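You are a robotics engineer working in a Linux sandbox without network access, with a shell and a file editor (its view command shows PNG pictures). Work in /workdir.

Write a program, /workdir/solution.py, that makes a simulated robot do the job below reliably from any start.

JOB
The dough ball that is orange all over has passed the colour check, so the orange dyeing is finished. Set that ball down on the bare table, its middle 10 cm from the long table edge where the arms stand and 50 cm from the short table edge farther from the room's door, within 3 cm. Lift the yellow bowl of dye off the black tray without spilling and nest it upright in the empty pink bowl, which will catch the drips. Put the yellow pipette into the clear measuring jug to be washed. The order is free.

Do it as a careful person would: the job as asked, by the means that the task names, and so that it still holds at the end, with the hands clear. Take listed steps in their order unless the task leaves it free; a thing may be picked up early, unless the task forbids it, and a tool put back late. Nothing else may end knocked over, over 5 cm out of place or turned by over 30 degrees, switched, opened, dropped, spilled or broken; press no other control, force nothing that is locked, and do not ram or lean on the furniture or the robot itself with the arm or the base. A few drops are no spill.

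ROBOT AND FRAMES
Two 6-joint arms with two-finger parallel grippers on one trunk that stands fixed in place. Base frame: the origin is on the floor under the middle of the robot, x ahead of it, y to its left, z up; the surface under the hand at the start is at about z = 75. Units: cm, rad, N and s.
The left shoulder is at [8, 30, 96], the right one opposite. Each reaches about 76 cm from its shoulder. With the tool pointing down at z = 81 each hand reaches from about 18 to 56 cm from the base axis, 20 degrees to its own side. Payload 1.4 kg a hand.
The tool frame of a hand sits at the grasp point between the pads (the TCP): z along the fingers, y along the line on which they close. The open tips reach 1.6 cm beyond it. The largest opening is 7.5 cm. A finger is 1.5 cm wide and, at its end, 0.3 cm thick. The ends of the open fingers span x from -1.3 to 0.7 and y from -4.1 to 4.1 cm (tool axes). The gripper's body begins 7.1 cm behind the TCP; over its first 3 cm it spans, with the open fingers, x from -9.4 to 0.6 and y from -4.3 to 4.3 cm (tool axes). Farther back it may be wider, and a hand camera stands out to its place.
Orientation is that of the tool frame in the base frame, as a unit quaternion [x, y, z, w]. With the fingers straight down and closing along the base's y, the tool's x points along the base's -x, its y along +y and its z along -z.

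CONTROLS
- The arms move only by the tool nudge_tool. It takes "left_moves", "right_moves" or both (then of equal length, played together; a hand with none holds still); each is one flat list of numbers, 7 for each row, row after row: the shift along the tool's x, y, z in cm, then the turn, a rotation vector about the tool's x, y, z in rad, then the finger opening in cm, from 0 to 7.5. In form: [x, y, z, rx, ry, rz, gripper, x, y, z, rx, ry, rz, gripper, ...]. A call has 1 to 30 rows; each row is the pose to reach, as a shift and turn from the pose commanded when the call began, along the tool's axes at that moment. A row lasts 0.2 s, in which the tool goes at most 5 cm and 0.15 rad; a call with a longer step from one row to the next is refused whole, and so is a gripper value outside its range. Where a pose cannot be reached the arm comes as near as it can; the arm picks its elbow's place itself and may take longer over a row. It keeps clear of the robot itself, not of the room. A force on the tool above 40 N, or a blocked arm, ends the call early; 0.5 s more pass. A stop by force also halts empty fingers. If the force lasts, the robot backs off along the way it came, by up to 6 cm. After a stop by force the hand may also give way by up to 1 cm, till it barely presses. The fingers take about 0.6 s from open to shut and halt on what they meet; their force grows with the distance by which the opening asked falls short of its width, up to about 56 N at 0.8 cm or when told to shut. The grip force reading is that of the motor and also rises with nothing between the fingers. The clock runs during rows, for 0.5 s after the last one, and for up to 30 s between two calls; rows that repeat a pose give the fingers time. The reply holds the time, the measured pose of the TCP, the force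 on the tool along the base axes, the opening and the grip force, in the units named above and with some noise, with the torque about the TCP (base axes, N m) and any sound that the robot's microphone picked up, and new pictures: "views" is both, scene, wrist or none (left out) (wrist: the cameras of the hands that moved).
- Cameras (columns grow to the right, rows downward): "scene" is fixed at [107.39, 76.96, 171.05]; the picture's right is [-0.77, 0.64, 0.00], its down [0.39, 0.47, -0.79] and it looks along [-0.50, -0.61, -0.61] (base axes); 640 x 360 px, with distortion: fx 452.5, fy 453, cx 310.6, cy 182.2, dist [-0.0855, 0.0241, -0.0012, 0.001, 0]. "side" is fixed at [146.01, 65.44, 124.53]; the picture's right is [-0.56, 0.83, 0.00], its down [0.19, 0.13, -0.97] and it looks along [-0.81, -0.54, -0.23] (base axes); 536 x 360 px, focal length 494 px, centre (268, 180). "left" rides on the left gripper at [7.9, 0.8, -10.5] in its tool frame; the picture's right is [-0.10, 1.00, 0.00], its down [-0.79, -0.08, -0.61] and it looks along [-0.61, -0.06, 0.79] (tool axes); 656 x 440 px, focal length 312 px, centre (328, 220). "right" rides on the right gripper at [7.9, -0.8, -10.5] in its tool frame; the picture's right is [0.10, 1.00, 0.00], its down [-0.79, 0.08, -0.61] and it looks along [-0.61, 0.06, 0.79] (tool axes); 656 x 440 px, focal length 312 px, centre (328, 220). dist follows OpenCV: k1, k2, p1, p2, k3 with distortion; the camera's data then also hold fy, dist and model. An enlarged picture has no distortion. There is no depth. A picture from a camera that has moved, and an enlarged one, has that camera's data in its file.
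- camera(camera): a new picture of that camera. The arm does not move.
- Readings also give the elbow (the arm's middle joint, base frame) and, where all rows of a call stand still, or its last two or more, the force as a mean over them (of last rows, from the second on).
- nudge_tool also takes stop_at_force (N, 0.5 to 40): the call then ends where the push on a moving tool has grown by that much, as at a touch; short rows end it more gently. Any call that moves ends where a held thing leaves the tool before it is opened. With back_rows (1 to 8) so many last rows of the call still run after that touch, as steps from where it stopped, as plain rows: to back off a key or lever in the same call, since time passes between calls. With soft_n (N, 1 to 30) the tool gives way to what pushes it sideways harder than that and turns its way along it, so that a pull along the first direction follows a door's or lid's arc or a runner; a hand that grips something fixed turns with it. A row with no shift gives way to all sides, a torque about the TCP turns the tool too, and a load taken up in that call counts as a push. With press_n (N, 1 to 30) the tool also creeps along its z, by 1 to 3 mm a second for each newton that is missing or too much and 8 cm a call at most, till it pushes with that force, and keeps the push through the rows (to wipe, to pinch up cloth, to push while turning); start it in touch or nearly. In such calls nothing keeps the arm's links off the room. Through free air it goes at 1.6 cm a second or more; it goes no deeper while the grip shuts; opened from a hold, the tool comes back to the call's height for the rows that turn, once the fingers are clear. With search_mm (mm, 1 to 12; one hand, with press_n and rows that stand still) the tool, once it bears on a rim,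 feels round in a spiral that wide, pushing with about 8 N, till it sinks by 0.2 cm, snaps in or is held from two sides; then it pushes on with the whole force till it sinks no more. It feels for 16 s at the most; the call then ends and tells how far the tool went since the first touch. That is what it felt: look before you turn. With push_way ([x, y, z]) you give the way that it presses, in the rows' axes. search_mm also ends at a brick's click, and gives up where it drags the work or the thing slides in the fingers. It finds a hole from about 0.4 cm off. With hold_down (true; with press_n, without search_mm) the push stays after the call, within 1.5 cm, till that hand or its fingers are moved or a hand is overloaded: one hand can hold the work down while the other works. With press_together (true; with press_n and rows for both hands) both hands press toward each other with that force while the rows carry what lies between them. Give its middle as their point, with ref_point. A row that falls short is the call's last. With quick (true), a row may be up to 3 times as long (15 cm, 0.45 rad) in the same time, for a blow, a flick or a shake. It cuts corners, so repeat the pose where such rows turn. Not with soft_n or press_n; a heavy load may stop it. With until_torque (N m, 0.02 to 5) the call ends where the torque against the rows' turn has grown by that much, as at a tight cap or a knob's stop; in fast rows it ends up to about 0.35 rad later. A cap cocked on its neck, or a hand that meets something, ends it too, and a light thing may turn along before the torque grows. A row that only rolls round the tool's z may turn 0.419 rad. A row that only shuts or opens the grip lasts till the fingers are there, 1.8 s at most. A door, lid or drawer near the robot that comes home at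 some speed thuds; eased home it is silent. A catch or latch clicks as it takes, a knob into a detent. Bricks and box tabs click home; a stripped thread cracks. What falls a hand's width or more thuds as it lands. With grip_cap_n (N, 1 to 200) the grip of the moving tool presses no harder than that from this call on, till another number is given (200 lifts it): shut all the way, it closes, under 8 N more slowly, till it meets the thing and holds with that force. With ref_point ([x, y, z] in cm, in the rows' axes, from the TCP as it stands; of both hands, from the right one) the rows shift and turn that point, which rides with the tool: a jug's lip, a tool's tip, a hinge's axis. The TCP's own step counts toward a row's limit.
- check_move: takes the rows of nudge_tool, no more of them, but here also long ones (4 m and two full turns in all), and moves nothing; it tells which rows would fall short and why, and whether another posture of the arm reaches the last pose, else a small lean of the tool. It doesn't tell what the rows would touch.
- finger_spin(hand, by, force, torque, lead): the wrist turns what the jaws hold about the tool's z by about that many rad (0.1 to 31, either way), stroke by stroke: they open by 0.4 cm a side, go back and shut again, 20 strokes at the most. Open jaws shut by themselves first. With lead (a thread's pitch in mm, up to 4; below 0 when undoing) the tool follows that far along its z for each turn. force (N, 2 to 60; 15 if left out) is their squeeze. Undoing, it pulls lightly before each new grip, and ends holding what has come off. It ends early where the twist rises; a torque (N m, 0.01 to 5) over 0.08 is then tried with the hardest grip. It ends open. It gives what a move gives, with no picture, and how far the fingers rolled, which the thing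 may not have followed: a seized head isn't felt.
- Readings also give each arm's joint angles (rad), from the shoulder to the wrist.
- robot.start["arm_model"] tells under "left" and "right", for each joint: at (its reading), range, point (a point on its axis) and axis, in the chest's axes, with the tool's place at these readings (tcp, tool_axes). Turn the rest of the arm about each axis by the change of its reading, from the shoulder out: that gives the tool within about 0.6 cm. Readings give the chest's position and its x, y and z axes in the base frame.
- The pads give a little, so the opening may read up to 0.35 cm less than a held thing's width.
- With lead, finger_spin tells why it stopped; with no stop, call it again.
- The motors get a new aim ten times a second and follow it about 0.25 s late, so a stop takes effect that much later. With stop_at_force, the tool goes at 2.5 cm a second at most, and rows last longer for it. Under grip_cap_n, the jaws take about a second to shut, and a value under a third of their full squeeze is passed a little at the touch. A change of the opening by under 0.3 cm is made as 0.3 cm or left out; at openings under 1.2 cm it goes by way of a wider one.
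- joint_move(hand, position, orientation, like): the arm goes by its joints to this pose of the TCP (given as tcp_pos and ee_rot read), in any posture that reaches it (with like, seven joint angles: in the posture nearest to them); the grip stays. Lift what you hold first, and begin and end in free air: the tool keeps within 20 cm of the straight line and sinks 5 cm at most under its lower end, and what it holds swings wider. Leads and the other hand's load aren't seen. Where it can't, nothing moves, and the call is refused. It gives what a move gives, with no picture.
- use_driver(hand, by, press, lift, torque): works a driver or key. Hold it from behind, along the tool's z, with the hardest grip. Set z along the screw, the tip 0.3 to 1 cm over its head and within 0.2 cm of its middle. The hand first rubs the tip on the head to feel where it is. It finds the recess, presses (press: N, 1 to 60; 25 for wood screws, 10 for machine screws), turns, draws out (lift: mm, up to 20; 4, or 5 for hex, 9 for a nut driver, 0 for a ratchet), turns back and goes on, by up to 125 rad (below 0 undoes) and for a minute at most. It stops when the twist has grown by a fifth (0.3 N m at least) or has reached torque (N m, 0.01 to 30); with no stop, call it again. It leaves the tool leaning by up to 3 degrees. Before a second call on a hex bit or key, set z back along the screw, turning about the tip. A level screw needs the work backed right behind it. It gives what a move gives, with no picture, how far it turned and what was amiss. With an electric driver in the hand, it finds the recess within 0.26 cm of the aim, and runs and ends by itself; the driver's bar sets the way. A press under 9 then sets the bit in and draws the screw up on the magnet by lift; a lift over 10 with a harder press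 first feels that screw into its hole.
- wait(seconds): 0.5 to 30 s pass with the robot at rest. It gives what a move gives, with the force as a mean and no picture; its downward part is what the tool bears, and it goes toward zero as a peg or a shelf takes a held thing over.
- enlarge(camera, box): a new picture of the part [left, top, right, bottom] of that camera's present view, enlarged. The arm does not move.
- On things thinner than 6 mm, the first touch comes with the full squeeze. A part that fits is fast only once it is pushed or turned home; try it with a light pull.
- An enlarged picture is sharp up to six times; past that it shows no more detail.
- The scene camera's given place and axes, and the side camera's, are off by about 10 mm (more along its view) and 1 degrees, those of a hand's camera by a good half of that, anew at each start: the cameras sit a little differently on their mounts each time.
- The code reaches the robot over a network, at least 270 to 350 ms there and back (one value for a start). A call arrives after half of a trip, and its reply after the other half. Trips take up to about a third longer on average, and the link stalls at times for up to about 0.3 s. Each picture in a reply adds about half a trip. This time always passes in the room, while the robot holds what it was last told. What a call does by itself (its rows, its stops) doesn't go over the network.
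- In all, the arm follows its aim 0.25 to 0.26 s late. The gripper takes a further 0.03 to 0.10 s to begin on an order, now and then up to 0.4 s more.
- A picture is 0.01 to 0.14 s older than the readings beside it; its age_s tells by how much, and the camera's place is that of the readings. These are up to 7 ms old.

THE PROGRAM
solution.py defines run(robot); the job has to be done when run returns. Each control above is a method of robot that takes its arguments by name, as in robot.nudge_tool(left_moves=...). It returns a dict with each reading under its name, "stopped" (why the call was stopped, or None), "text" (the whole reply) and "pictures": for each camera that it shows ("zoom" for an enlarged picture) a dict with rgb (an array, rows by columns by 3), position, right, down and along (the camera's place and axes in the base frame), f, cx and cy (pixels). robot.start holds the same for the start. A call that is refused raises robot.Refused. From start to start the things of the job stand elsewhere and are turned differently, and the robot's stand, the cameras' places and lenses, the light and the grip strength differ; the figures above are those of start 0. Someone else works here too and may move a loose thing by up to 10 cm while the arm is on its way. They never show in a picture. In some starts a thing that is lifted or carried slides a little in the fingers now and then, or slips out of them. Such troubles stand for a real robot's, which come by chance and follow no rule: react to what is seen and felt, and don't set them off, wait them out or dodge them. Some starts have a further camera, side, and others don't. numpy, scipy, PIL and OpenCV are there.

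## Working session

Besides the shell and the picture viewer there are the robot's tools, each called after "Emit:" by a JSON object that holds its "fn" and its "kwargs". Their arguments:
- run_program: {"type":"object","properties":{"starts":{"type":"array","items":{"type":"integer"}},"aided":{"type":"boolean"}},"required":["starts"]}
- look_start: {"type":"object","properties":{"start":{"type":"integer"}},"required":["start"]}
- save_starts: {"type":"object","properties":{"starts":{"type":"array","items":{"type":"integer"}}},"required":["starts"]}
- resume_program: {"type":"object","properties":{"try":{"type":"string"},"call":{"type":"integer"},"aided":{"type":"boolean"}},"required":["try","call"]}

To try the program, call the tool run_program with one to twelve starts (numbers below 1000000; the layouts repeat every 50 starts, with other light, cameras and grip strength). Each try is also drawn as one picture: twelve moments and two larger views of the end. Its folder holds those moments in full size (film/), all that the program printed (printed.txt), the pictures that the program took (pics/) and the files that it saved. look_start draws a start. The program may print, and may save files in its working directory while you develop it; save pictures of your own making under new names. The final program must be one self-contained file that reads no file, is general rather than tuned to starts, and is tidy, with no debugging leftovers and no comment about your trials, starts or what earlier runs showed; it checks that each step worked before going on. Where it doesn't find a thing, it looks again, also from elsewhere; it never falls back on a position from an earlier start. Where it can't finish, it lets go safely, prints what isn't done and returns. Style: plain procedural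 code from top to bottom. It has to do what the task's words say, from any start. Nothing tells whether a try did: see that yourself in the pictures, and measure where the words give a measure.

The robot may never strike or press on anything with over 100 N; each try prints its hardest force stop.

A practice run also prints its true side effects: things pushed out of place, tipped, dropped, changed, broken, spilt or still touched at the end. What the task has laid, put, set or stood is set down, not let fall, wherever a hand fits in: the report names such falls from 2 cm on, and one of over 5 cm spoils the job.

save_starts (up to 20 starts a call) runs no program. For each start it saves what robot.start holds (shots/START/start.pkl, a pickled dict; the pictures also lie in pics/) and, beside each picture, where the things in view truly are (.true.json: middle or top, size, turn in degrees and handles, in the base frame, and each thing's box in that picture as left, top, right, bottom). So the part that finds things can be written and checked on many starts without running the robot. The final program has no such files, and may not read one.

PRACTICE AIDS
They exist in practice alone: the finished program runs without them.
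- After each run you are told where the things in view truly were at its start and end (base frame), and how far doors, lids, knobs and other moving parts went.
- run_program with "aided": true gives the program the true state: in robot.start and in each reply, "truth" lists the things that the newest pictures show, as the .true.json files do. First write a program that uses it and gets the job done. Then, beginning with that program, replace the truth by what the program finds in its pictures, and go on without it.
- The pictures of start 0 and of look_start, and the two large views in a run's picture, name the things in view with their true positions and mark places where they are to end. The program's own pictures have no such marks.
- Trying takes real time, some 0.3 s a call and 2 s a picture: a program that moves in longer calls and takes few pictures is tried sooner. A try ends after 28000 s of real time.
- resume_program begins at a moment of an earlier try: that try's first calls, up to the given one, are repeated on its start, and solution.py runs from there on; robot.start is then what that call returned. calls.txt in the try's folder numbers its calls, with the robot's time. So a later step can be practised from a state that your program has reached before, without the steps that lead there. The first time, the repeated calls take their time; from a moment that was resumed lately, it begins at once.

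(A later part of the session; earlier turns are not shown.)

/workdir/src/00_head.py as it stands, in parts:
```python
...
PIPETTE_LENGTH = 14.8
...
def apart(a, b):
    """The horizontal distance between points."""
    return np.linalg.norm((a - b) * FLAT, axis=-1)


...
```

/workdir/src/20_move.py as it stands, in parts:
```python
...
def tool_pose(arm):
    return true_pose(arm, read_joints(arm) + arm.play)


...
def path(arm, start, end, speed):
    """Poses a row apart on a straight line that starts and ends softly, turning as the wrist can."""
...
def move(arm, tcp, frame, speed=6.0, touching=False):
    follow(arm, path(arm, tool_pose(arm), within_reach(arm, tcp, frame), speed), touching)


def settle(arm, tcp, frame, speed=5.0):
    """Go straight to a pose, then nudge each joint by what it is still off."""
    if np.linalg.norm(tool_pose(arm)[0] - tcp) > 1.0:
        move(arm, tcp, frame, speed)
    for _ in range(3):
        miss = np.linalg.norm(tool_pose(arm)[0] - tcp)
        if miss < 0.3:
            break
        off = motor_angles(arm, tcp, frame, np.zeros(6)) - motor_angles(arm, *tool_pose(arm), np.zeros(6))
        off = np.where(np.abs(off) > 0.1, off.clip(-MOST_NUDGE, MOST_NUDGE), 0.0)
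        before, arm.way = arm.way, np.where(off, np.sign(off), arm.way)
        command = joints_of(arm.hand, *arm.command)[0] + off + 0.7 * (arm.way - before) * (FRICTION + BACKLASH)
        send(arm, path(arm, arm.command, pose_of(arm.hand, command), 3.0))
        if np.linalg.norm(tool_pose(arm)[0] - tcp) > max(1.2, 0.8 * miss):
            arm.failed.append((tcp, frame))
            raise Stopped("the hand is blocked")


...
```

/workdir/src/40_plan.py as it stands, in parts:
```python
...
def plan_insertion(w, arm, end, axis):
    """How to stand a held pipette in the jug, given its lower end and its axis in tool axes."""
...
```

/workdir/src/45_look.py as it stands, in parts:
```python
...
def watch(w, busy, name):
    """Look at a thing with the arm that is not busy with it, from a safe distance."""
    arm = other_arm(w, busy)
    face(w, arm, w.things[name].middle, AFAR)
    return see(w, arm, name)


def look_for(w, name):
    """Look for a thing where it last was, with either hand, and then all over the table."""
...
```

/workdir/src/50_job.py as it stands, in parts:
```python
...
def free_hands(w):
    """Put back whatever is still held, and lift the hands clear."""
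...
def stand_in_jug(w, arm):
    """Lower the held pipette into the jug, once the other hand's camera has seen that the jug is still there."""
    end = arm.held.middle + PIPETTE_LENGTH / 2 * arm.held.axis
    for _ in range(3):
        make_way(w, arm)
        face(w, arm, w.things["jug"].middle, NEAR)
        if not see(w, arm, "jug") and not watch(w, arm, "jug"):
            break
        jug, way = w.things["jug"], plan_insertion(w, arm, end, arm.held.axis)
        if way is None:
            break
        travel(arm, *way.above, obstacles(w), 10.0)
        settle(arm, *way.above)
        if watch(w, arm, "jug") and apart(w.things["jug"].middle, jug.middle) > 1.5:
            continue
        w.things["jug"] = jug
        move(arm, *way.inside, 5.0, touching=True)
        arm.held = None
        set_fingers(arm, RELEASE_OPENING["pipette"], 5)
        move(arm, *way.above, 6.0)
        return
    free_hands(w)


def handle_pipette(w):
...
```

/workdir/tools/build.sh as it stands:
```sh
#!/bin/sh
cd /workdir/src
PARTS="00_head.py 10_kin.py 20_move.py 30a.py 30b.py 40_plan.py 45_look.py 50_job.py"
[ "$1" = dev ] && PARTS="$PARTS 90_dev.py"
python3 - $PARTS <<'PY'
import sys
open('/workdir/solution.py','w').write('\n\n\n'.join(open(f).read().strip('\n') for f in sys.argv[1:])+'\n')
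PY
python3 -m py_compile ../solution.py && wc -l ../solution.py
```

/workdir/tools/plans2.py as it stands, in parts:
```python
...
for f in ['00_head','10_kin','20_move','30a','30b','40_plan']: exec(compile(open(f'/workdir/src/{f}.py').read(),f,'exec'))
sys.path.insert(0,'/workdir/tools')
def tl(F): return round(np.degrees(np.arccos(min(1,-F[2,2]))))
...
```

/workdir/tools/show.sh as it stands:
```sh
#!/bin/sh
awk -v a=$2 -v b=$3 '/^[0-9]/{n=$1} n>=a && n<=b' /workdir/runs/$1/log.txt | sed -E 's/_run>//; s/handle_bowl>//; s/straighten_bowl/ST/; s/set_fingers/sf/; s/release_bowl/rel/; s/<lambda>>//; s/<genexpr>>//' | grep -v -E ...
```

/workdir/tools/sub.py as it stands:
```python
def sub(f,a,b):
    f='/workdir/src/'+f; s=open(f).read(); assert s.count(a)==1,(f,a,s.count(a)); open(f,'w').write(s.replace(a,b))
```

Emit:
{"fn": "run_program", "kwargs": {"starts": [128,130,131,136,137,139,150,152], "aided": true}}

```text
start 128: the program ran to its end; ended at 512 s after 172 calls; force stops 0; side effects: none; picture: runs/045_start128/film.png
truly, at the start (base frame, cm): all-orange dough ball middle [63.0, 20.0, 77.7], turned 90.0 degrees; craft table middle [102.0, 20.0, 37.5], turned 90.0 degrees; plastic bowl middle [66.0, 9.0, 78.0], turned 90.0 degrees; plastic bowl middle [45.6, 33.9, 77.7], turned 111.0 degrees; yellow pipette middle [44.8, -5.3, 75.5], turned -87.0 degrees; measuring jug middle [65.5, -20.0, 82.2], turned 0.0 degrees; scrap of dried leaf middle [50.8, 18.2, 75.2], turned 90.0 degrees; yellow pipette bulb middle [45.5, -10.6, 75.7], slid to -0.0 (shut 0.0, open 0.6); dark dried chickpea middle [51.3, 9.8, 75.3], turned 90.0 degrees; dark dried chickpea middle [50.1, 7.9, 75.4], turned 90.0 degrees; steel mixing bowl middle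 [57.0, -54.0, 80.2], turned 90.0 degrees; orange-dotted dough ball middle [70.5, 22.0, 77.4], turned 90.0 degrees; dark dried chickpea middle [59.4, -4.1, 75.4], turned 90.0 degrees; lid middle [47.5, 67.0, 86.1], turned 98.0 degrees; orange-flecked dough ball middle [72.5, 13.2, 77.4], turned 90.0 degrees; dye bottle middle [47.5, 67.0, 80.8], turned 98.0 degrees
truly, at the end (base frame, cm): all-orange dough ball middle [50.9, -21.8, 77.4], turned 45.0 degrees; craft table middle [102.0, 20.0, 37.5], turned 90.0 degrees; plastic bowl middle [45.6, 34.0, 79.5], turned 94.0 degrees; plastic bowl middle [45.6, 34.0, 77.7], turned 111.0 degrees; yellow pipette middle [65.6, -19.7, 81.9], turned -172.0 degrees; measuring jug middle [65.5, -20.0, 82.2], turned 0.0 degrees; lid middle [47.5, 67.0, 86.1], turned 98.0 degrees; steel mixing bowl middle [57.0, -54.0, 80.2], turned 90.0 degrees; scrap of dried leaf middle [50.8, 18.2, 75.2], turned 90.0 degrees; dye bottle middle [47.5, 67.0, 80.8], turned 98.0 degrees; lid middle [48.7, 73.8, 86.1], turned 80.0 degrees; dark dried chickpea middle [50.1, 7.9, 75.4], turned 90.0 degrees; dye bottle middle [48.7, 73.8, 80.8], turned 80.0 degrees
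truly, parts that move: yellow pipette bulb slides from 0 (shut) to 6 (open) mm: -0 at the start, -0 to -0 on the way, -0 at the end; kitchen scale tare button slides from 0 (shut) to 2 (open) mm: -0 at the start, -0 to -0 on the way, -0 at the end
All three steps are done.

start 130: the program ran to its end; ended at 531 s after 177 calls; force stops 0; side effects: none; picture: runs/045_start130/film.png
truly, at the start (base frame, cm): all-orange dough ball middle [68.0, 25.0, 77.7], turned 90.0 degrees; craft table middle [107.0, 25.0, 37.5], turned 90.0 degrees; plastic bowl middle [71.0, 14.0, 78.0], turned 90.0 degrees; plastic bowl middle [51.3, 43.0, 77.7], turned 170.0 degrees; yellow pipette middle [48.5, 13.6, 75.5], turned -121.0 degrees; measuring jug middle [70.5, -15.0, 82.2], turned 0.0 degrees; scrap of dried leaf middle [55.8, 23.2, 75.2], turned 90.0 degrees; yellow pipette bulb middle [46.0, 8.8, 75.7], slid to -0.0 (shut 0.0, open 0.6); steel mixing bowl middle [62.0, -49.0, 80.2], turned 90.0 degrees; orange-dotted dough ball middle [75.5, 27.0, 77.4], turned 90.0 degrees; orange-flecked dough ball middle [77.5, 18.2, 77.4], turned 90.0 degrees; split dough ball middle [82.1, 33.1, 77.4], turned 90.0 degrees; kitchen scale middle [82.0, -29.5, 75.9], turned 94.0 degrees; lid middle [52.5, 72.0, 86.1], turned 98.0 degrees; blue-patched dough ball middle [82.2, 19.9, 77.5], turned 90.0 degrees; dye bottle middle [52.5, 72.0, 80.8], turned 98.0 degrees
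truly, at the end (base frame, cm): all-orange dough ball middle [55.5, -16.6, 77.4], turned 59.0 degrees; craft table middle [107.0, 25.0, 37.5], turned 90.0 degrees; plastic bowl middle [50.8, 43.3, 79.3], turned 90.0 degrees; plastic bowl middle [50.8, 43.3, 77.7], turned 170.0 degrees; measuring jug middle [70.5, -15.0, 82.2], turned 0.0 degrees; steel mixing bowl middle [62.0, -49.0, 80.2], turned 90.0 degrees; scrap of dried leaf middle [55.8, 23.2, 75.2], turned 90.0 degrees; lid middle [52.5, 72.0, 86.1], turned 98.0 degrees; dark dried chickpea middle [56.3, 14.8, 75.3], turned 90.0 degrees; dark dried chickpea middle [55.1, 12.9, 75.4], turned 90.0 degrees; dye bottle middle [52.5, 72.0, 80.8], turned 98.0 degrees
truly, parts that move: yellow pipette bulb slides from 0 (shut) to 6 (open) mm: -0 at the start, -0 to -0 on the way, -0 at the end; kitchen scale tare button slides from 0 (shut) to 2 (open) mm: -0 at the start, -0 to -0 on the way, -0 at the end; red-stained pipette bulb slides from 0 (shut) to 6 (open) mm: -0 at the start, -0 to -0 on the way, -0 at the end
All three steps are done.

start 131: the program ran to its end; ended at 557 s after 186 calls; force stops 0; side effects: none; picture: runs/045_start131/film.png
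truly, at the start (base frame, cm): all-orange dough ball middle [63.0, 25.0, 77.7], turned 90.0 degrees; craft table middle [102.0, 25.0, 37.5], turned 90.0 degrees; plastic bowl middle [66.0, 14.0, 78.0], turned 90.0 degrees; plastic bowl middle [46.0, 42.5, 77.7], turned 20.0 degrees; yellow pipette middle [41.9, -7.9, 75.5], turned -83.0 degrees; measuring jug middle [65.5, -15.0, 82.2], turned 0.0 degrees; scrap of dried leaf middle [50.8, 23.2, 75.2], turned 90.0 degrees; yellow pipette bulb middle [42.9, -13.2, 75.7], slid to -0.0 (shut 0.0, open 0.6); dark dried chickpea middle [51.3, 14.8, 75.3], turned 90.0 degrees; dark dried chickpea middle [50.1, 12.9, 75.4], turned 90.0 degrees; steel mixing bowl middle [57.0, -49.0, 80.2], turned 90.0 degrees; orange-dotted dough ball middle [70.5, 27.0, 77.4], turned 90.0 degrees; orange-flecked dough ball middle [72.5, 18.2, 77.4], turned 90.0 degrees; dark dried chickpea middle [59.4, 0.9, 75.4], turned 90.0 degrees; split dough ball middle [77.1, 33.1, 77.4], turned 90.0 degrees; kitchen scale middle [77.0, -29.5, 75.9], turned 94.0 degrees
truly, at the end (base frame, cm): all-orange dough ball middle [50.7, -17.3, 77.4], turned 75.0 degrees; craft table middle [102.0, 25.0, 37.5], turned 90.0 degrees; plastic bowl middle [46.2, 42.7, 79.6], turned 93.0 degrees; plastic bowl middle [46.2, 42.7, 77.7], turned 21.0 degrees; yellow pipette middle [65.8, -14.3, 82.1], turned -165.0 degrees; measuring jug middle [65.5, -15.0, 82.2], turned 0.0 degrees; steel mixing bowl middle [57.0, -49.0, 80.2], turned 90.0 degrees; scrap of dried leaf middle [50.8, 23.2, 75.2], turned 90.0 degrees; lid middle [47.5, 72.0, 86.1], turned 98.0 degrees; dark dried chickpea middle [51.3, 14.8, 75.3], turned 90.0 degrees; dark dried chickpea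 middle [50.1, 12.9, 75.4], turned 90.0 degrees; dye bottle middle [47.5, 72.0, 80.8], turned 98.0 degrees
truly, parts that move: yellow pipette bulb slides from 0 (shut) to 6 (open) mm: -0 at the start, -0 to -0 on the way, -0 at the end; kitchen scale tare button slides from 0 (shut) to 2 (open) mm: -0 at the start, -0 to -0 on the way, -0 at the end
All three steps are done.

start 136: the program ran to its end; ended at 465 s after 154 calls; force stops 0; side effects: none; picture: runs/045_start136/film.png
truly, at the start (base frame, cm): all-orange dough ball middle [58.0, 20.0, 77.7], turned 90.0 degrees; craft table middle [97.0, 20.0, 37.5], turned 90.0 degrees; plastic bowl middle [61.0, 9.0, 78.0], turned 90.0 degrees; plastic bowl middle [40.6, 33.0, 77.7], turned 76.0 degrees; yellow pipette middle [39.6, 8.9, 75.5], turned 109.0 degrees; measuring jug middle [60.5, -20.0, 82.2], turned 0.0 degrees; scrap of dried leaf middle [45.8, 18.2, 75.2], turned 90.0 degrees; yellow pipette bulb middle [37.5, 13.9, 75.7], slid to -0.0 (shut 0.0, open 0.6); dark dried chickpea middle [46.3, 9.8, 75.3], turned 90.0 degrees; dark dried chickpea middle [45.1, 7.9, 75.4], turned 90.0 degrees; steel mixing bowl middle [52.0, -54.0, 80.2], turned 90.0 degrees; orange-dotted dough ball middle [65.5, 22.0, 77.4], turned 90.0 degrees; dark dried chickpea middle [54.4, -4.1, 75.4], turned 90.0 degrees; split dough ball middle [72.1, 28.1, 77.4], turned 90.0 degrees; orange-flecked dough ball middle [67.5, 13.2, 77.4], turned 90.0 degrees; kitchen scale middle [72.0, -34.5, 75.9], turned 94.0 degrees
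truly, at the end (base frame, cm): all-orange dough ball middle [45.3, -21.4, 77.4], turned 62.0 degrees; craft table middle [97.0, 20.0, 37.5], turned 90.0 degrees; plastic bowl middle [40.5, 33.3, 79.4], turned 89.0 degrees; plastic bowl middle [40.5, 33.3, 77.7], turned 71.0 degrees; yellow pipette middle [60.8, -19.6, 82.0], turned -169.0 degrees; measuring jug middle [60.5, -20.0, 82.2], turned 0.0 degrees; steel mixing bowl middle [52.0, -54.0, 80.2], turned 90.0 degrees; lid middle [42.5, 67.0, 86.1], turned 98.0 degrees; scrap of dried leaf middle [45.8, 18.2, 75.2], turned 90.0 degrees; dye bottle middle [42.5, 67.0, 80.8], turned 98.0 degrees; lid middle [43.7, 73.8, 86.1], turned 80.0 degrees; dark dried chickpea middle [45.1, 7.9, 75.4], turned 90.0 degrees; dye bottle middle [43.7, 73.8, 80.8], turned 80.0 degrees; orange-dotted dough ball middle [65.5, 22.0, 77.4], turned 90.0 degrees
truly, parts that move: yellow pipette bulb slides from 0 (shut) to 6 (open) mm: -0 at the start, -0 to -0 on the way, -0 at the end; kitchen scale tare button slides from 0 (shut) to 2 (open) mm: -0 at the start, -0 to -0 on the way, -0 at the end; red-stained pipette bulb slides from 0 (shut) to 6 (open) mm: -0 at the start, -0 to -0 on the way, -0 at the end
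All three steps are done.

start 137: the program ran to its end; ended at 556 s after 186 calls; force stops 0; side effects: none; picture: runs/045_start137/film.png
truly, at the start (base frame, cm): all-orange dough ball middle [58.0, 20.0, 77.7], turned 90.0 degrees; craft table middle [97.0, 20.0, 37.5], turned 90.0 degrees; plastic bowl middle [61.0, 9.0, 78.0], turned 90.0 degrees; plastic bowl middle [40.0, 27.3, 77.7], turned 91.0 degrees; yellow pipette middle [46.2, -10.4, 75.5], turned -90.0 degrees; measuring jug middle [60.5, -20.0, 82.2], turned 0.0 degrees; scrap of dried leaf middle [45.8, 18.2, 75.2], turned 90.0 degrees; yellow pipette bulb middle [46.5, -15.8, 75.7], slid to -0.0 (shut 0.0, open 0.6); dark dried chickpea middle [46.3, 9.8, 75.3], turned 90.0 degrees; dark dried chickpea middle [45.1, 7.9, 75.4], turned 90.0 degrees; steel mixing bowl middle [52.0, -54.0, 80.2], turned 90.0 degrees; orange-dotted dough ball middle [65.5, 22.0, 77.4], turned 90.0 degrees; dark dried chickpea middle [54.4, -4.1, 75.4], turned 90.0 degrees; split dough ball middle [72.1, 28.1, 77.4], turned 90.0 degrees; orange-flecked dough ball middle [67.5, 13.2, 77.4], turned 90.0 degrees; kitchen scale middle [72.0, -34.5, 75.9], turned 94.0 degrees
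truly, at the end (base frame, cm): all-orange dough ball middle [45.1, -22.1, 77.4], turned 60.0 degrees; craft table middle [97.0, 20.0, 37.5], turned 90.0 degrees; plastic bowl middle [39.5, 27.7, 79.3], turned 93.0 degrees; plastic bowl middle [39.5, 27.7, 77.7], turned 93.0 degrees; yellow pipette middle [60.8, -19.6, 82.1], turned -173.0 degrees; measuring jug middle [60.5, -20.0, 82.2], turned 0.0 degrees; steel mixing bowl middle [52.0, -54.0, 80.2], turned 90.0 degrees; lid middle [42.5, 67.0, 86.1], turned 98.0 degrees; scrap of dried leaf middle [45.8, 18.2, 75.2], turned 90.0 degrees; dye bottle middle [42.5, 67.0, 80.8], turned 98.0 degrees; lid middle [43.7, 73.8, 86.1], turned 80.0 degrees; dark dried chickpea middle [45.1, 7.9, 75.4], turned 90.0 degrees; dye bottle middle [43.7, 73.8, 80.8], turned 80.0 degrees; orange-dotted dough ball middle [65.5, 22.0, 77.4], turned 90.0 degrees
truly, parts that move: yellow pipette bulb slides from 0 (shut) to 6 (open) mm: -0 at the start, -0 to -0 on the way, -0 at the end; kitchen scale tare button slides from 0 (shut) to 2 (open) mm: -0 at the start, -0 to -0 on the way, -0 at the end; red-stained pipette bulb slides from 0 (shut) to 6 (open) mm: -0 at the start, -0 to -0 on the way, -0 at the end
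All three steps are done.

start 139: the program ran to its end; ended at 537 s after 183 calls; force stops 0; side effects: none; picture: runs/045_start139/film.png
truly, at the start (base frame, cm): all-orange dough ball middle [58.0, 20.0, 77.7], turned 90.0 degrees; craft table middle [97.0, 20.0, 37.5], turned 90.0 degrees; plastic bowl middle [61.0, 9.0, 78.0], turned 90.0 degrees; plastic bowl middle [41.6, 30.1, 77.7], turned -87.0 degrees; yellow pipette middle [39.0, -10.0, 75.5], turned -114.0 degrees; measuring jug middle [60.5, -20.0, 82.2], turned 0.0 degrees; scrap of dried leaf middle [45.8, 18.2, 75.2], turned 90.0 degrees; yellow pipette bulb middle [37.2, -15.1, 75.7], slid to -0.0 (shut 0.0, open 0.6); dark dried chickpea middle [46.3, 9.8, 75.3], turned 90.0 degrees; dark dried chickpea middle [45.1, 7.9, 75.4], turned 90.0 degrees; steel mixing bowl middle [52.0, -54.0, 80.2], turned 90.0 degrees; orange-dotted dough ball middle [65.5, 22.0, 77.4], turned 90.0 degrees; dark dried chickpea middle [54.4, -4.1, 75.4], turned 90.0 degrees; split dough ball middle [72.1, 28.1, 77.4], turned 90.0 degrees; orange-flecked dough ball middle [67.5, 13.2, 77.4], turned 90.0 degrees; kitchen scale middle [72.0, -34.5, 75.9], turned 94.0 degrees
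truly, at the end (base frame, cm): all-orange dough ball middle [45.2, -22.2, 77.4], turned 45.0 degrees; craft table middle [97.0, 20.0, 37.5], turned 90.0 degrees; plastic bowl middle [42.0, 30.0, 79.4], turned 97.0 degrees; plastic bowl middle [42.0, 30.0, 77.7], turned -86.0 degrees; yellow pipette middle [60.5, -19.3, 82.0], turned -169.0 degrees; measuring jug middle [60.5, -20.0, 82.2], turned 0.0 degrees; steel mixing bowl middle [52.0, -54.0, 80.2], turned 90.0 degrees; lid middle [42.5, 67.0, 86.1], turned 98.0 degrees; scrap of dried leaf middle [45.8, 18.2, 75.2], turned 90.0 degrees; dye bottle middle [42.5, 67.0, 80.8], turned 98.0 degrees; lid middle [43.7, 73.8, 86.1], turned 80.0 degrees; dark dried chickpea middle [45.1, 7.9, 75.4], turned 90.0 degrees; dye bottle middle [43.7, 73.8, 80.8], turned 80.0 degrees; orange-dotted dough ball middle [65.5, 22.0, 77.4], turned 90.0 degrees
truly, parts that move: yellow pipette bulb slides from 0 (shut) to 6 (open) mm: -0 at the start, -0 to -0 on the way, -0 at the end; kitchen scale tare button slides from 0 (shut) to 2 (open) mm: -0 at the start, -0 to -0 on the way, -0 at the end; red-stained pipette bulb slides from 0 (shut) to 6 (open) mm: -0 at the start, -0 to -0 on the way, -0 at the end
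All three steps are done.

start 150: the program ran to its end; ended at 626 s after 199 calls; force stops 0; side effects: none; picture: runs/045_start150/film.png
truly, at the start (base frame, cm): all-orange dough ball middle [63.0, 20.0, 77.7], turned 90.0 degrees; craft table middle [102.0, 20.0, 37.5], turned 90.0 degrees; plastic bowl middle [66.0, 9.0, 78.0], turned 90.0 degrees; plastic bowl middle [46.2, 30.7, 77.7], turned 88.0 degrees; yellow pipette middle [45.0, 7.3, 75.5], turned -90.0 degrees; measuring jug middle [65.5, -20.0, 82.2], turned 0.0 degrees; scrap of dried leaf middle [50.8, 18.2, 75.2], turned 90.0 degrees; dark dried chickpea middle [51.3, 9.8, 75.3], turned 90.0 degrees; dark dried chickpea middle [50.1, 7.9, 75.4], turned 90.0 degrees; steel mixing bowl middle [57.0, -54.0, 80.2], turned 90.0 degrees; yellow pipette bulb middle [45.4, 1.9, 75.7], slid to -0.0 (shut 0.0, open 0.6); orange-dotted dough ball middle [70.5, 22.0, 77.4], turned 90.0 degrees; dark dried chickpea middle [59.4, -4.1, 75.4], turned 90.0 degrees; orange-flecked dough ball middle [72.5, 13.2, 77.4], turned 90.0 degrees; split dough ball middle [77.1, 28.1, 77.4], turned 90.0 degrees; kitchen scale middle [77.0, -34.5, 75.9], turned 94.0 degrees
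truly, at the end (base frame, cm): all-orange dough ball middle [50.1, -21.9, 77.4], turned 44.0 degrees; craft table middle [102.0, 20.0, 37.5], turned 90.0 degrees; plastic bowl middle [46.0, 30.5, 79.3], turned 89.0 degrees; plastic bowl middle [46.0, 30.5, 77.7], turned 89.0 degrees; yellow pipette middle [65.5, -19.7, 81.9], turned -169.0 degrees; measuring jug middle [65.5, -20.0, 82.2], turned 0.0 degrees; steel mixing bowl middle [57.0, -54.0, 80.2], turned 90.0 degrees; dye bottle middle [47.5, 67.0, 80.8], turned 98.0 degrees; scrap of dried leaf middle [50.8, 18.2, 75.2], turned 90.0 degrees; dark dried chickpea middle [50.1, 7.9, 75.4], turned 90.0 degrees
truly, parts that move: yellow pipette bulb slides from 0 (shut) to 6 (open) mm: -0 at the start, -0 to -0 on the way, -0 at the end; kitchen scale tare button slides from 0 (shut) to 2 (open) mm: -0 at the start, -0 to -0 on the way, -0 at the end
A move was cut short: the hand is blocked
All three steps are done.

start 152: the program ran to its end; ended at 522 s after 168 calls; force stops 0; side effects: none; picture: runs/045_start152/film.png
truly, at the start (base frame, cm): all-orange dough ball middle [58.0, 25.0, 77.7], turned 90.0 degrees; craft table middle [97.0, 25.0, 37.5], turned 90.0 degrees; plastic bowl middle [61.0, 14.0, 78.0], turned 90.0 degrees; plastic bowl middle [41.1, 37.3, 77.7], turned 86.0 degrees; yellow pipette middle [40.0, 6.6, 75.5], turned 88.0 degrees; measuring jug middle [60.5, -15.0, 82.2], turned 0.0 degrees; scrap of dried leaf middle [45.8, 23.2, 75.2], turned 90.0 degrees; dark dried chickpea middle [46.3, 14.8, 75.3], turned 90.0 degrees; yellow pipette bulb middle [39.8, 12.0, 75.7], slid to -0.0 (shut 0.0, open 0.6); dark dried chickpea middle [45.1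, 12.9, 75.4], turned 90.0 degrees; steel mixing bowl middle [52.0, -49.0, 80.2], turned 90.0 degrees; orange-dotted dough ball middle [65.5, 27.0, 77.4], turned 90.0 degrees; orange-flecked dough ball middle [67.5, 18.2, 77.4], turned 90.0 degrees; split dough ball middle [72.1, 33.1, 77.4], turned 90.0 degrees; kitchen scale middle [72.0, -29.5, 75.9], turned 94.0 degrees; dark dried chickpea middle [54.4, 0.9, 75.4], turned 90.0 degrees
truly, at the end (base frame, cm): all-orange dough ball middle [45.6, -16.7, 77.4], turned 74.0 degrees; craft table middle [97.0, 25.0, 37.5], turned 90.0 degrees; plastic bowl middle [40.8, 37.2, 79.6], turned 96.0 degrees; plastic bowl middle [40.8, 37.2, 77.7], turned 86.0 degrees; yellow pipette middle [60.5, -14.6, 81.9], turned -160.0 degrees; measuring jug middle [60.5, -15.0, 82.2], turned 0.0 degrees; steel mixing bowl middle [52.0, -49.0, 80.2], turned 90.0 degrees; scrap of dried leaf middle [45.8, 23.2, 75.2], turned 90.0 degrees; dark dried chickpea middle [46.3, 14.8, 75.3], turned 90.0 degrees; lid middle [42.5, 72.0, 86.1], turned 98.0 degrees; dark dried chickpea middle [45.1, 12.9, 75.4], turned 90.0 degrees; dye bottle middle [42.5, 72.0, 80.8], turned 98.0 degrees; orange-dotted dough ball middle [65.5, 27.0, 77.4], turned 90.0 degrees
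truly, parts that move: yellow pipette bulb slides from 0 (shut) to 6 (open) mm: -0 at the start, -0 to -0 on the way, -0 at the end; kitchen scale tare button slides from 0 (shut) to 2 (open) mm: -0 at the start, -0 to -0 on the way, -0 at the end; red-stained pipette bulb slides from 0 (shut) to 6 (open) mm: -0 at the start, -0 to -0 on the way, -0 at the end
All three steps are done.
```

```bash
cd /workdir; python3 tools/summ.py 045 | cut -c1-260; grep -c INJECT runs/045*/log.txt | tr '\n' ' '; grep -h "INJECT.*none" runs/045*/log.txt | sort | uniq -c;  python3 tools/inlog.py let_bowl_in 045 | cut -c1-220;  python3 tools/inlog.py straighten_bowl 045 | cut -c1-220; n=$(grep -m1 "free_hands" runs/045_start150/log.txt | cut -d' ' -f1); W=170 tools/show.sh 045_start150 $((n-8)) $((n+3))
```

```text
045_start128 target[ 0. -0.] wash:- rela:r5.48 wash:- rela:r5.47 wash:r ball:l0.49 ball:l0.46 bowl:l1.6 | err jug0.9 yel0.4 pin0.3 bal0.6 pip0.3 | settle 0.28 tilt 12.0 pink moved [0. 0.] yz 79.5
045_start130 target[0.3 0.1] wash:- rela:l4.81 wash:- rela:l5.27 wash:r ball:l-0.7 ball:l0.45 bowl:l1.34 bowl:l1.48 | err jug0.8 yel0.4 pin0.4 bal0.5 pip0.7 | settle 0.31 tilt 12.0 pink moved [-0.5  0.3] yz 79.3
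045_start131 target[ 0.2 -0.1] wash:- rela:r5.49 wash:- rela:r5.46 wash:r ball:l0.46 ball:l0.64 bowl:l1.68 bowl:l1.72 no-pink | err jug0.3 yel0.4 pin0.8 bal0.5 pip0.4 | settle 0.28 tilt 9.0 pink moved [0.2 0.2] yz 79.7
045_start136 target[0.2 0.1] wash:- rela:l4.74 wash:r ball:l0.63 ball:l0.64 bowl:l1.85 | err jug0.7 yel0.4 pin0.2 bal0.4 pip0.7 | settle 0.28 tilt 13.0 pink moved [0.  0.3] yz 79.4
045_start137 target[ 0.2 -0.2] wash:r wash:- rela:r5.44 wash:r ball:l0.53 ball:l0.28 ball:r1.64 bowl:l1.73 | err jug0.9 yel0.3 pin0.2 bal0.4 pip0.3 | settle 0.29 tilt 16.0 pink moved [-0.5  0.4] yz 79.3
045_start139 target[ 0.1 -0.3] wash:- rela:r5.49 wash:- rela:r5.46 wash:r ball:l0.37 ball:l0.57 bowl:l1.7 bowl:l1.85 no-pink | err jug1.2 yel0.3 pin1.8 bal0.4 pip0.6 | settle 0.30 tilt 13.0 pink moved [ 0.3 -0.1] yz 79.6
045_start150 target[ 0.5 -0.3] wash:- rela:r5.4 wash:- rela:l5.08 wash:r no-jug wash:r ball:l0.28 ball:l0.27 bowl:l1.61 | err jug0.8 yel0.4 pin0.4 bal0.5 pip0.8 | settle 0.75 tilt 16.0 pink moved [-0.2 -0.2] yz 79.3
045_start152 target[0.2 0. ] wash:- rela:r5.41 wash:- rela:l5.47 wash:r ball:l1.37 ball:l0.69 bowl:l1.82 bowl:l1.97 no-pink | err jug0.8 yel0.3 pin0.5 bal0.3 pip0.5 | settle 0.59 tilt 12.0 pink moved [-0.3 -0.1] yz 79.6
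runs/045_start128/log.txt:5 runs/045_start130/log.txt:5 runs/045_start131/log.txt:5 runs/045_start136/log.txt:5 runs/045_start137/log.txt:5 runs/045_start139/log.txt:5 runs/045_start150/log.txt:5 runs/045_start152/log.txt:5       4 INJECT yellow none
045_128 #136 Y82.2 t1 |mv Y80.8 t12 Y80.5 t12 |f0.48/8 |open |back
045_130 #141 Y82.4 t0 |mv Y80.9 t12 Y80.4 t12 P(0.4) |f0.54/6 |open |back
045_131 #149 Y82.4 t1 |mv Y80.6 t9 Y80.3 t9 |f0.48/7 |open |back
045_136 #117 Y82.2 t1 |mv Y80.7 t13 Y80.5 t13 |f0.5/8 |open |back
045_137 #148 Y82.4 t2 |mv Y81.4 t14 Y80.6 t16 P(0.3 t1) |f0.48/7 |open |back
045_139 #144 Y81.9 t1 |mv Y80.7 t13 P(0.3) |f0.46/8 |open |back
045_150 #180 Y82.4 t1 |mv Y81.1 t15 Y80.6 t16 P(0.3) |f0.51/8 |open Y79.3 t0 |back
045_152 #147 Y82.5 t1 |mv Y81.0 t12 Y80.5 t12 |f0.66/7 |open Y79.6 t0 P(0.3) |back
045_128 #146 Y80.5 t12 |f0.78/0 |f0.42/7 |mv Y79.9 t4 Y79.5 t1 |open |back
045_130 #151 Y80.4 t12 |f0.46/6 |mv Y79.8 t5 P(0.3 t1) |open Y79.3 t0 |back
045_131 #160 Y80.3 t9 |f0.48/4 Y80.3 t9 P(0.4) |mv Y79.7 t2 P(0.3) |open |back
045_136 #128 Y80.5 t13 |f0.91/0 |f0.46/7 |mv Y80.0 t5 Y79.7 t3 P(0.3 y-5) |open Y79.4 t0 |back
045_137 #159 Y80.6 t16 |f0.92/0 |f0.48/7 Y80.6 t16 P(0.4 t5) |mv Y80.2 t10 P(0.1) Y79.7 t3 P(0.3) |open Y79.3 t0 |back
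045_139 #156 Y80.7 t13 |f0.8/0 |f0.46/3 Y80.5 t12 |mv Y79.9 t5 Y79.6 t2 |open |back
68 221.6 r handle_pipette>stand_in_jug>face>travel 30 [ 43.2 -19.   93.4] D41.4 t15 r-12 F [3 2 0] gap 0.66 30.7  
      TRUE yellow pipette [ 41.1 -21.   89.8] -144.0 32
69 225.3 r handle_pipette>stand_in_jug>face>travel 14 [ 42.2 -24.1  96.3] D40.5 t16 r0 F [4 2 1] gap 0.66 30.7  
      TRUE yellow pipette [ 39.8 -24.5  92.6] -171.0 36
70 None camera right handle_pipette>stand_in_jug>see
   SEE jug False
71 232.3 l handle_pipette>stand_in_jug>watch>face>travel 24 [ 32.5   1.9 101.2] D41.7 t25 r-2 F [-2  3 -3] gap 7.5 0.0  
72 None camera left handle_pipette>stand_in_jug>watch>see
   SEEN jug middle=[ 64.2 -20.7  75. ] score=0.3
   PLAN_INSERTION score=0.91
73 239.3 r handle_pipette>stand_in_jug>travel 24 [ 65.7 -20.4 103.4] D50.7 t49 r-0 F [10  3  4] gap 0.66 30.5  
      TRUE yellow pipette [ 65.4 -20.8  97.8] -171.0 69
         miss [ 0.4 -0.2 -0.9] 0.6 sag [-0.1  0.1  0.6]
74 241.2 r handle_pipette>stand_in_jug>settle>settle>move 5 [ 65.  -19.9 104.2] D50.5 t49 r-0 F [-2  0 -3] gap 0.66 30.8  
      TRUE yellow pipette [ 64.8 -20.5  98.6] -170.0 68
75 242.7 r handle_pipette>stand_in_jug>settle>settle 3 [ 65.5 -20.  105.6] D50.8 t51 r-0 F [8 2 4] gap 0.66 30.4  
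      TRUE yellow pipette [ 65.3 -20.3 100. ] -171.0 71
76 248.5 l free_hands>make_way>park>travel 24 [30.6 39.3 99.2] D36.4 t11 r-0 F [-3 -2 -2] gap 7.5 0.1  
77 255.7 r free_hands>set_down>travel 30 [ 60.  -13.7 102.4] D51.1 t38 r-23 F [9 3 3] gap 0.66 30.3  
      TRUE yellow pipette [ 59.3 -16.2  97.2] -122.0 55
78 262.6 r free_hands>set_down>travel 30 [49.3 -3.4 95.8] D50.6 t25 r-62 F [4 4 2] gap 0.66 30.2  
      TRUE yellow pipette [50.7 -8.2 92.9] -74.0 17
79 269.4 r free_hands>set_down>travel 30 [44.8  1.5 91.7] D50.2 t28 r-78 F [5 8 1] gap 0.66 30.3  
      TRUE yellow pipette [47.7 -3.2 89.5] -50.0 2
```

```bash
cd /workdir; grep -n -B1 -E "(SEEN|MOVED) jug|SEE jug" runs/043_start109/log.txt | cut -c1-150 | grep -v "^--"; python3 - <<'E'
import re,glob,numpy as np,collections
D=collections.defaultdict(list)
for f in sorted(glob.glob('runs/0[34]*/log.txt')):
    T=None
    for l in open(f):
        if l[:1].isdigit(): last=l
        m=re.match(r'\s+TRUE measuring jug \[(.*?)\] (\S+)',l)
        if m: a=np.radians(float(m[2])); T=np.array(m[1].split(),float)[:2]-1.5*np.array([np.cos(a),np.sin(a)])
        m=re.match(r'\s+SEEN jug middle=\[(.*?)\] score=(\S+)',l)
        key=lambda: last.split()[3][0]+' '+last.split()[4].replace('_run>','')[-30:] if 'camera' in last else 'survey'
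        if m and T is not None: D[key()].append((np.linalg.norm(np.array(m[1].split(),float)[:2]-T),float(m[2])))
        if 'SEE jug False' in l: D[key()].append((np.nan,0))
for k,v in D.items():
    v=np.array(v); print(k,len(v),'miss',np.isnan(v[:,0]).sum(),'err',np.nanpercentile(v[:,0],[50,90,100]).round(1),'score',np.percentile(v[:,1],[0,10,50]).round(2))
E
```

```text
30-   SURVEY 32s [ 50.4  -21.75  75.  ] [-0.  -0.1  0.7  3.4 -0.4 -4.6] [ 0.1 -0.2 -0.3  2.2 -0.2  1. ]
31:   SEEN jug middle=[ 64.1 -19.9  75. ] score=0.84
62-39 None camera right handle_pipette>stand_in_jug>see
63:   SEEN jug middle=[ 64.  -19.8  75. ] score=0.74
69-42 None camera left handle_pipette>stand_in_jug>watch>see
70:   SEEN jug middle=[ 64.4 -20.4  75. ] score=0.41
81-48 None camera left pipette_done
82:   SEEN jug middle=[ 61.4 -17.3  75. ] score=0.41
87-51 None camera right pipette_done
88:   SEEN jug middle=[ 64.  -19.7  75. ] score=0.68
231-125 None camera left pipette_done
232:   SEEN jug middle=[ 65.2 -21.1  75. ] score=0.35
237-128 None camera right pipette_done
238:   SEEN jug middle=[ 64.  -19.8  75. ] score=0.84
survey 60 miss 0 err [0.1 0.2 0.3] score [0.65 0.75 0.86]
r andle_pipette>stand_in_jug>see 33 miss 1 err [0.2 0.3 0.4] score [0.   0.42 0.74]
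l pipette>stand_in_jug>watch>see 33 miss 0 err [0.7 0.9 1.2] score [0.3  0.37 0.42]
l pipette_done 65 miss 0 err [0.6 0.9 3.7] score [0.35 0.4  0.44]
r pipette_done 65 miss 0 err [0.2 0.3 0.4] score [0.68 0.82 0.86]
```

```bash
cd /workdir; python3 - <<'E'
import sys; sys.path.insert(0,'/workdir/tools')
from sub import sub
sub('20_move.py','''        miss = np.linalg.norm(tool_pose(arm)[0] - tcp)
        if miss < 0.3:
            break
''','''        at = tool_pose(arm)[0]
        if np.linalg.norm(at - tcp) < 0.3:
            break
''')
sub('20_move.py','''        if np.linalg.norm(tool_pose(arm)[0] - tcp) > max(1.2, 0.8 * miss):
''','''        if np.linalg.norm(at - tcp) > 1.2 and np.linalg.norm(tool_pose(arm)[0] - at) < 0.25:
''')
sub('50_job.py','''    """Lower the held pipette into the jug, once the other hand's camera has seen that the jug is still there."""
    end = arm.held.middle + PIPETTE_LENGTH / 2 * arm.held.axis
''','''    """Lower the held pipette into the jug, once a second look has shown that the jug is still there."""
    end, jug = arm.held.middle + PIPETTE_LENGTH / 2 * arm.held.axis, None
''')
sub('50_job.py','''        jug, way = w.things["jug"], plan_insertion(w, arm, end, arm.held.axis)
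''','''        seen_twice = jug and apart(w.things["jug"].middle, jug.middle) < 1.0
        jug, way = w.things["jug"], plan_insertion(w, arm, end, arm.held.axis)
''')
sub('50_job.py','''        if watch(w, arm, "jug") and apart(w.things["jug"].middle, jug.middle) > 1.5:
''','''        if not seen_twice and watch(w, arm, "jug") and apart(w.things["jug"].middle, jug.middle) > 1.5:
''')
sub('50_job.py','''        move(arm, *way.above, 6.0)
        return
    free_hands(w)
''','''        move(arm, *way.above, 6.0)
        return
    free_hands(w)
    look_for(w, "jug")
''')
E
tools/build.sh dev; mkdir -p old/v046; cp src/* old/v046/
```

```text
1632 ../solution.py
```

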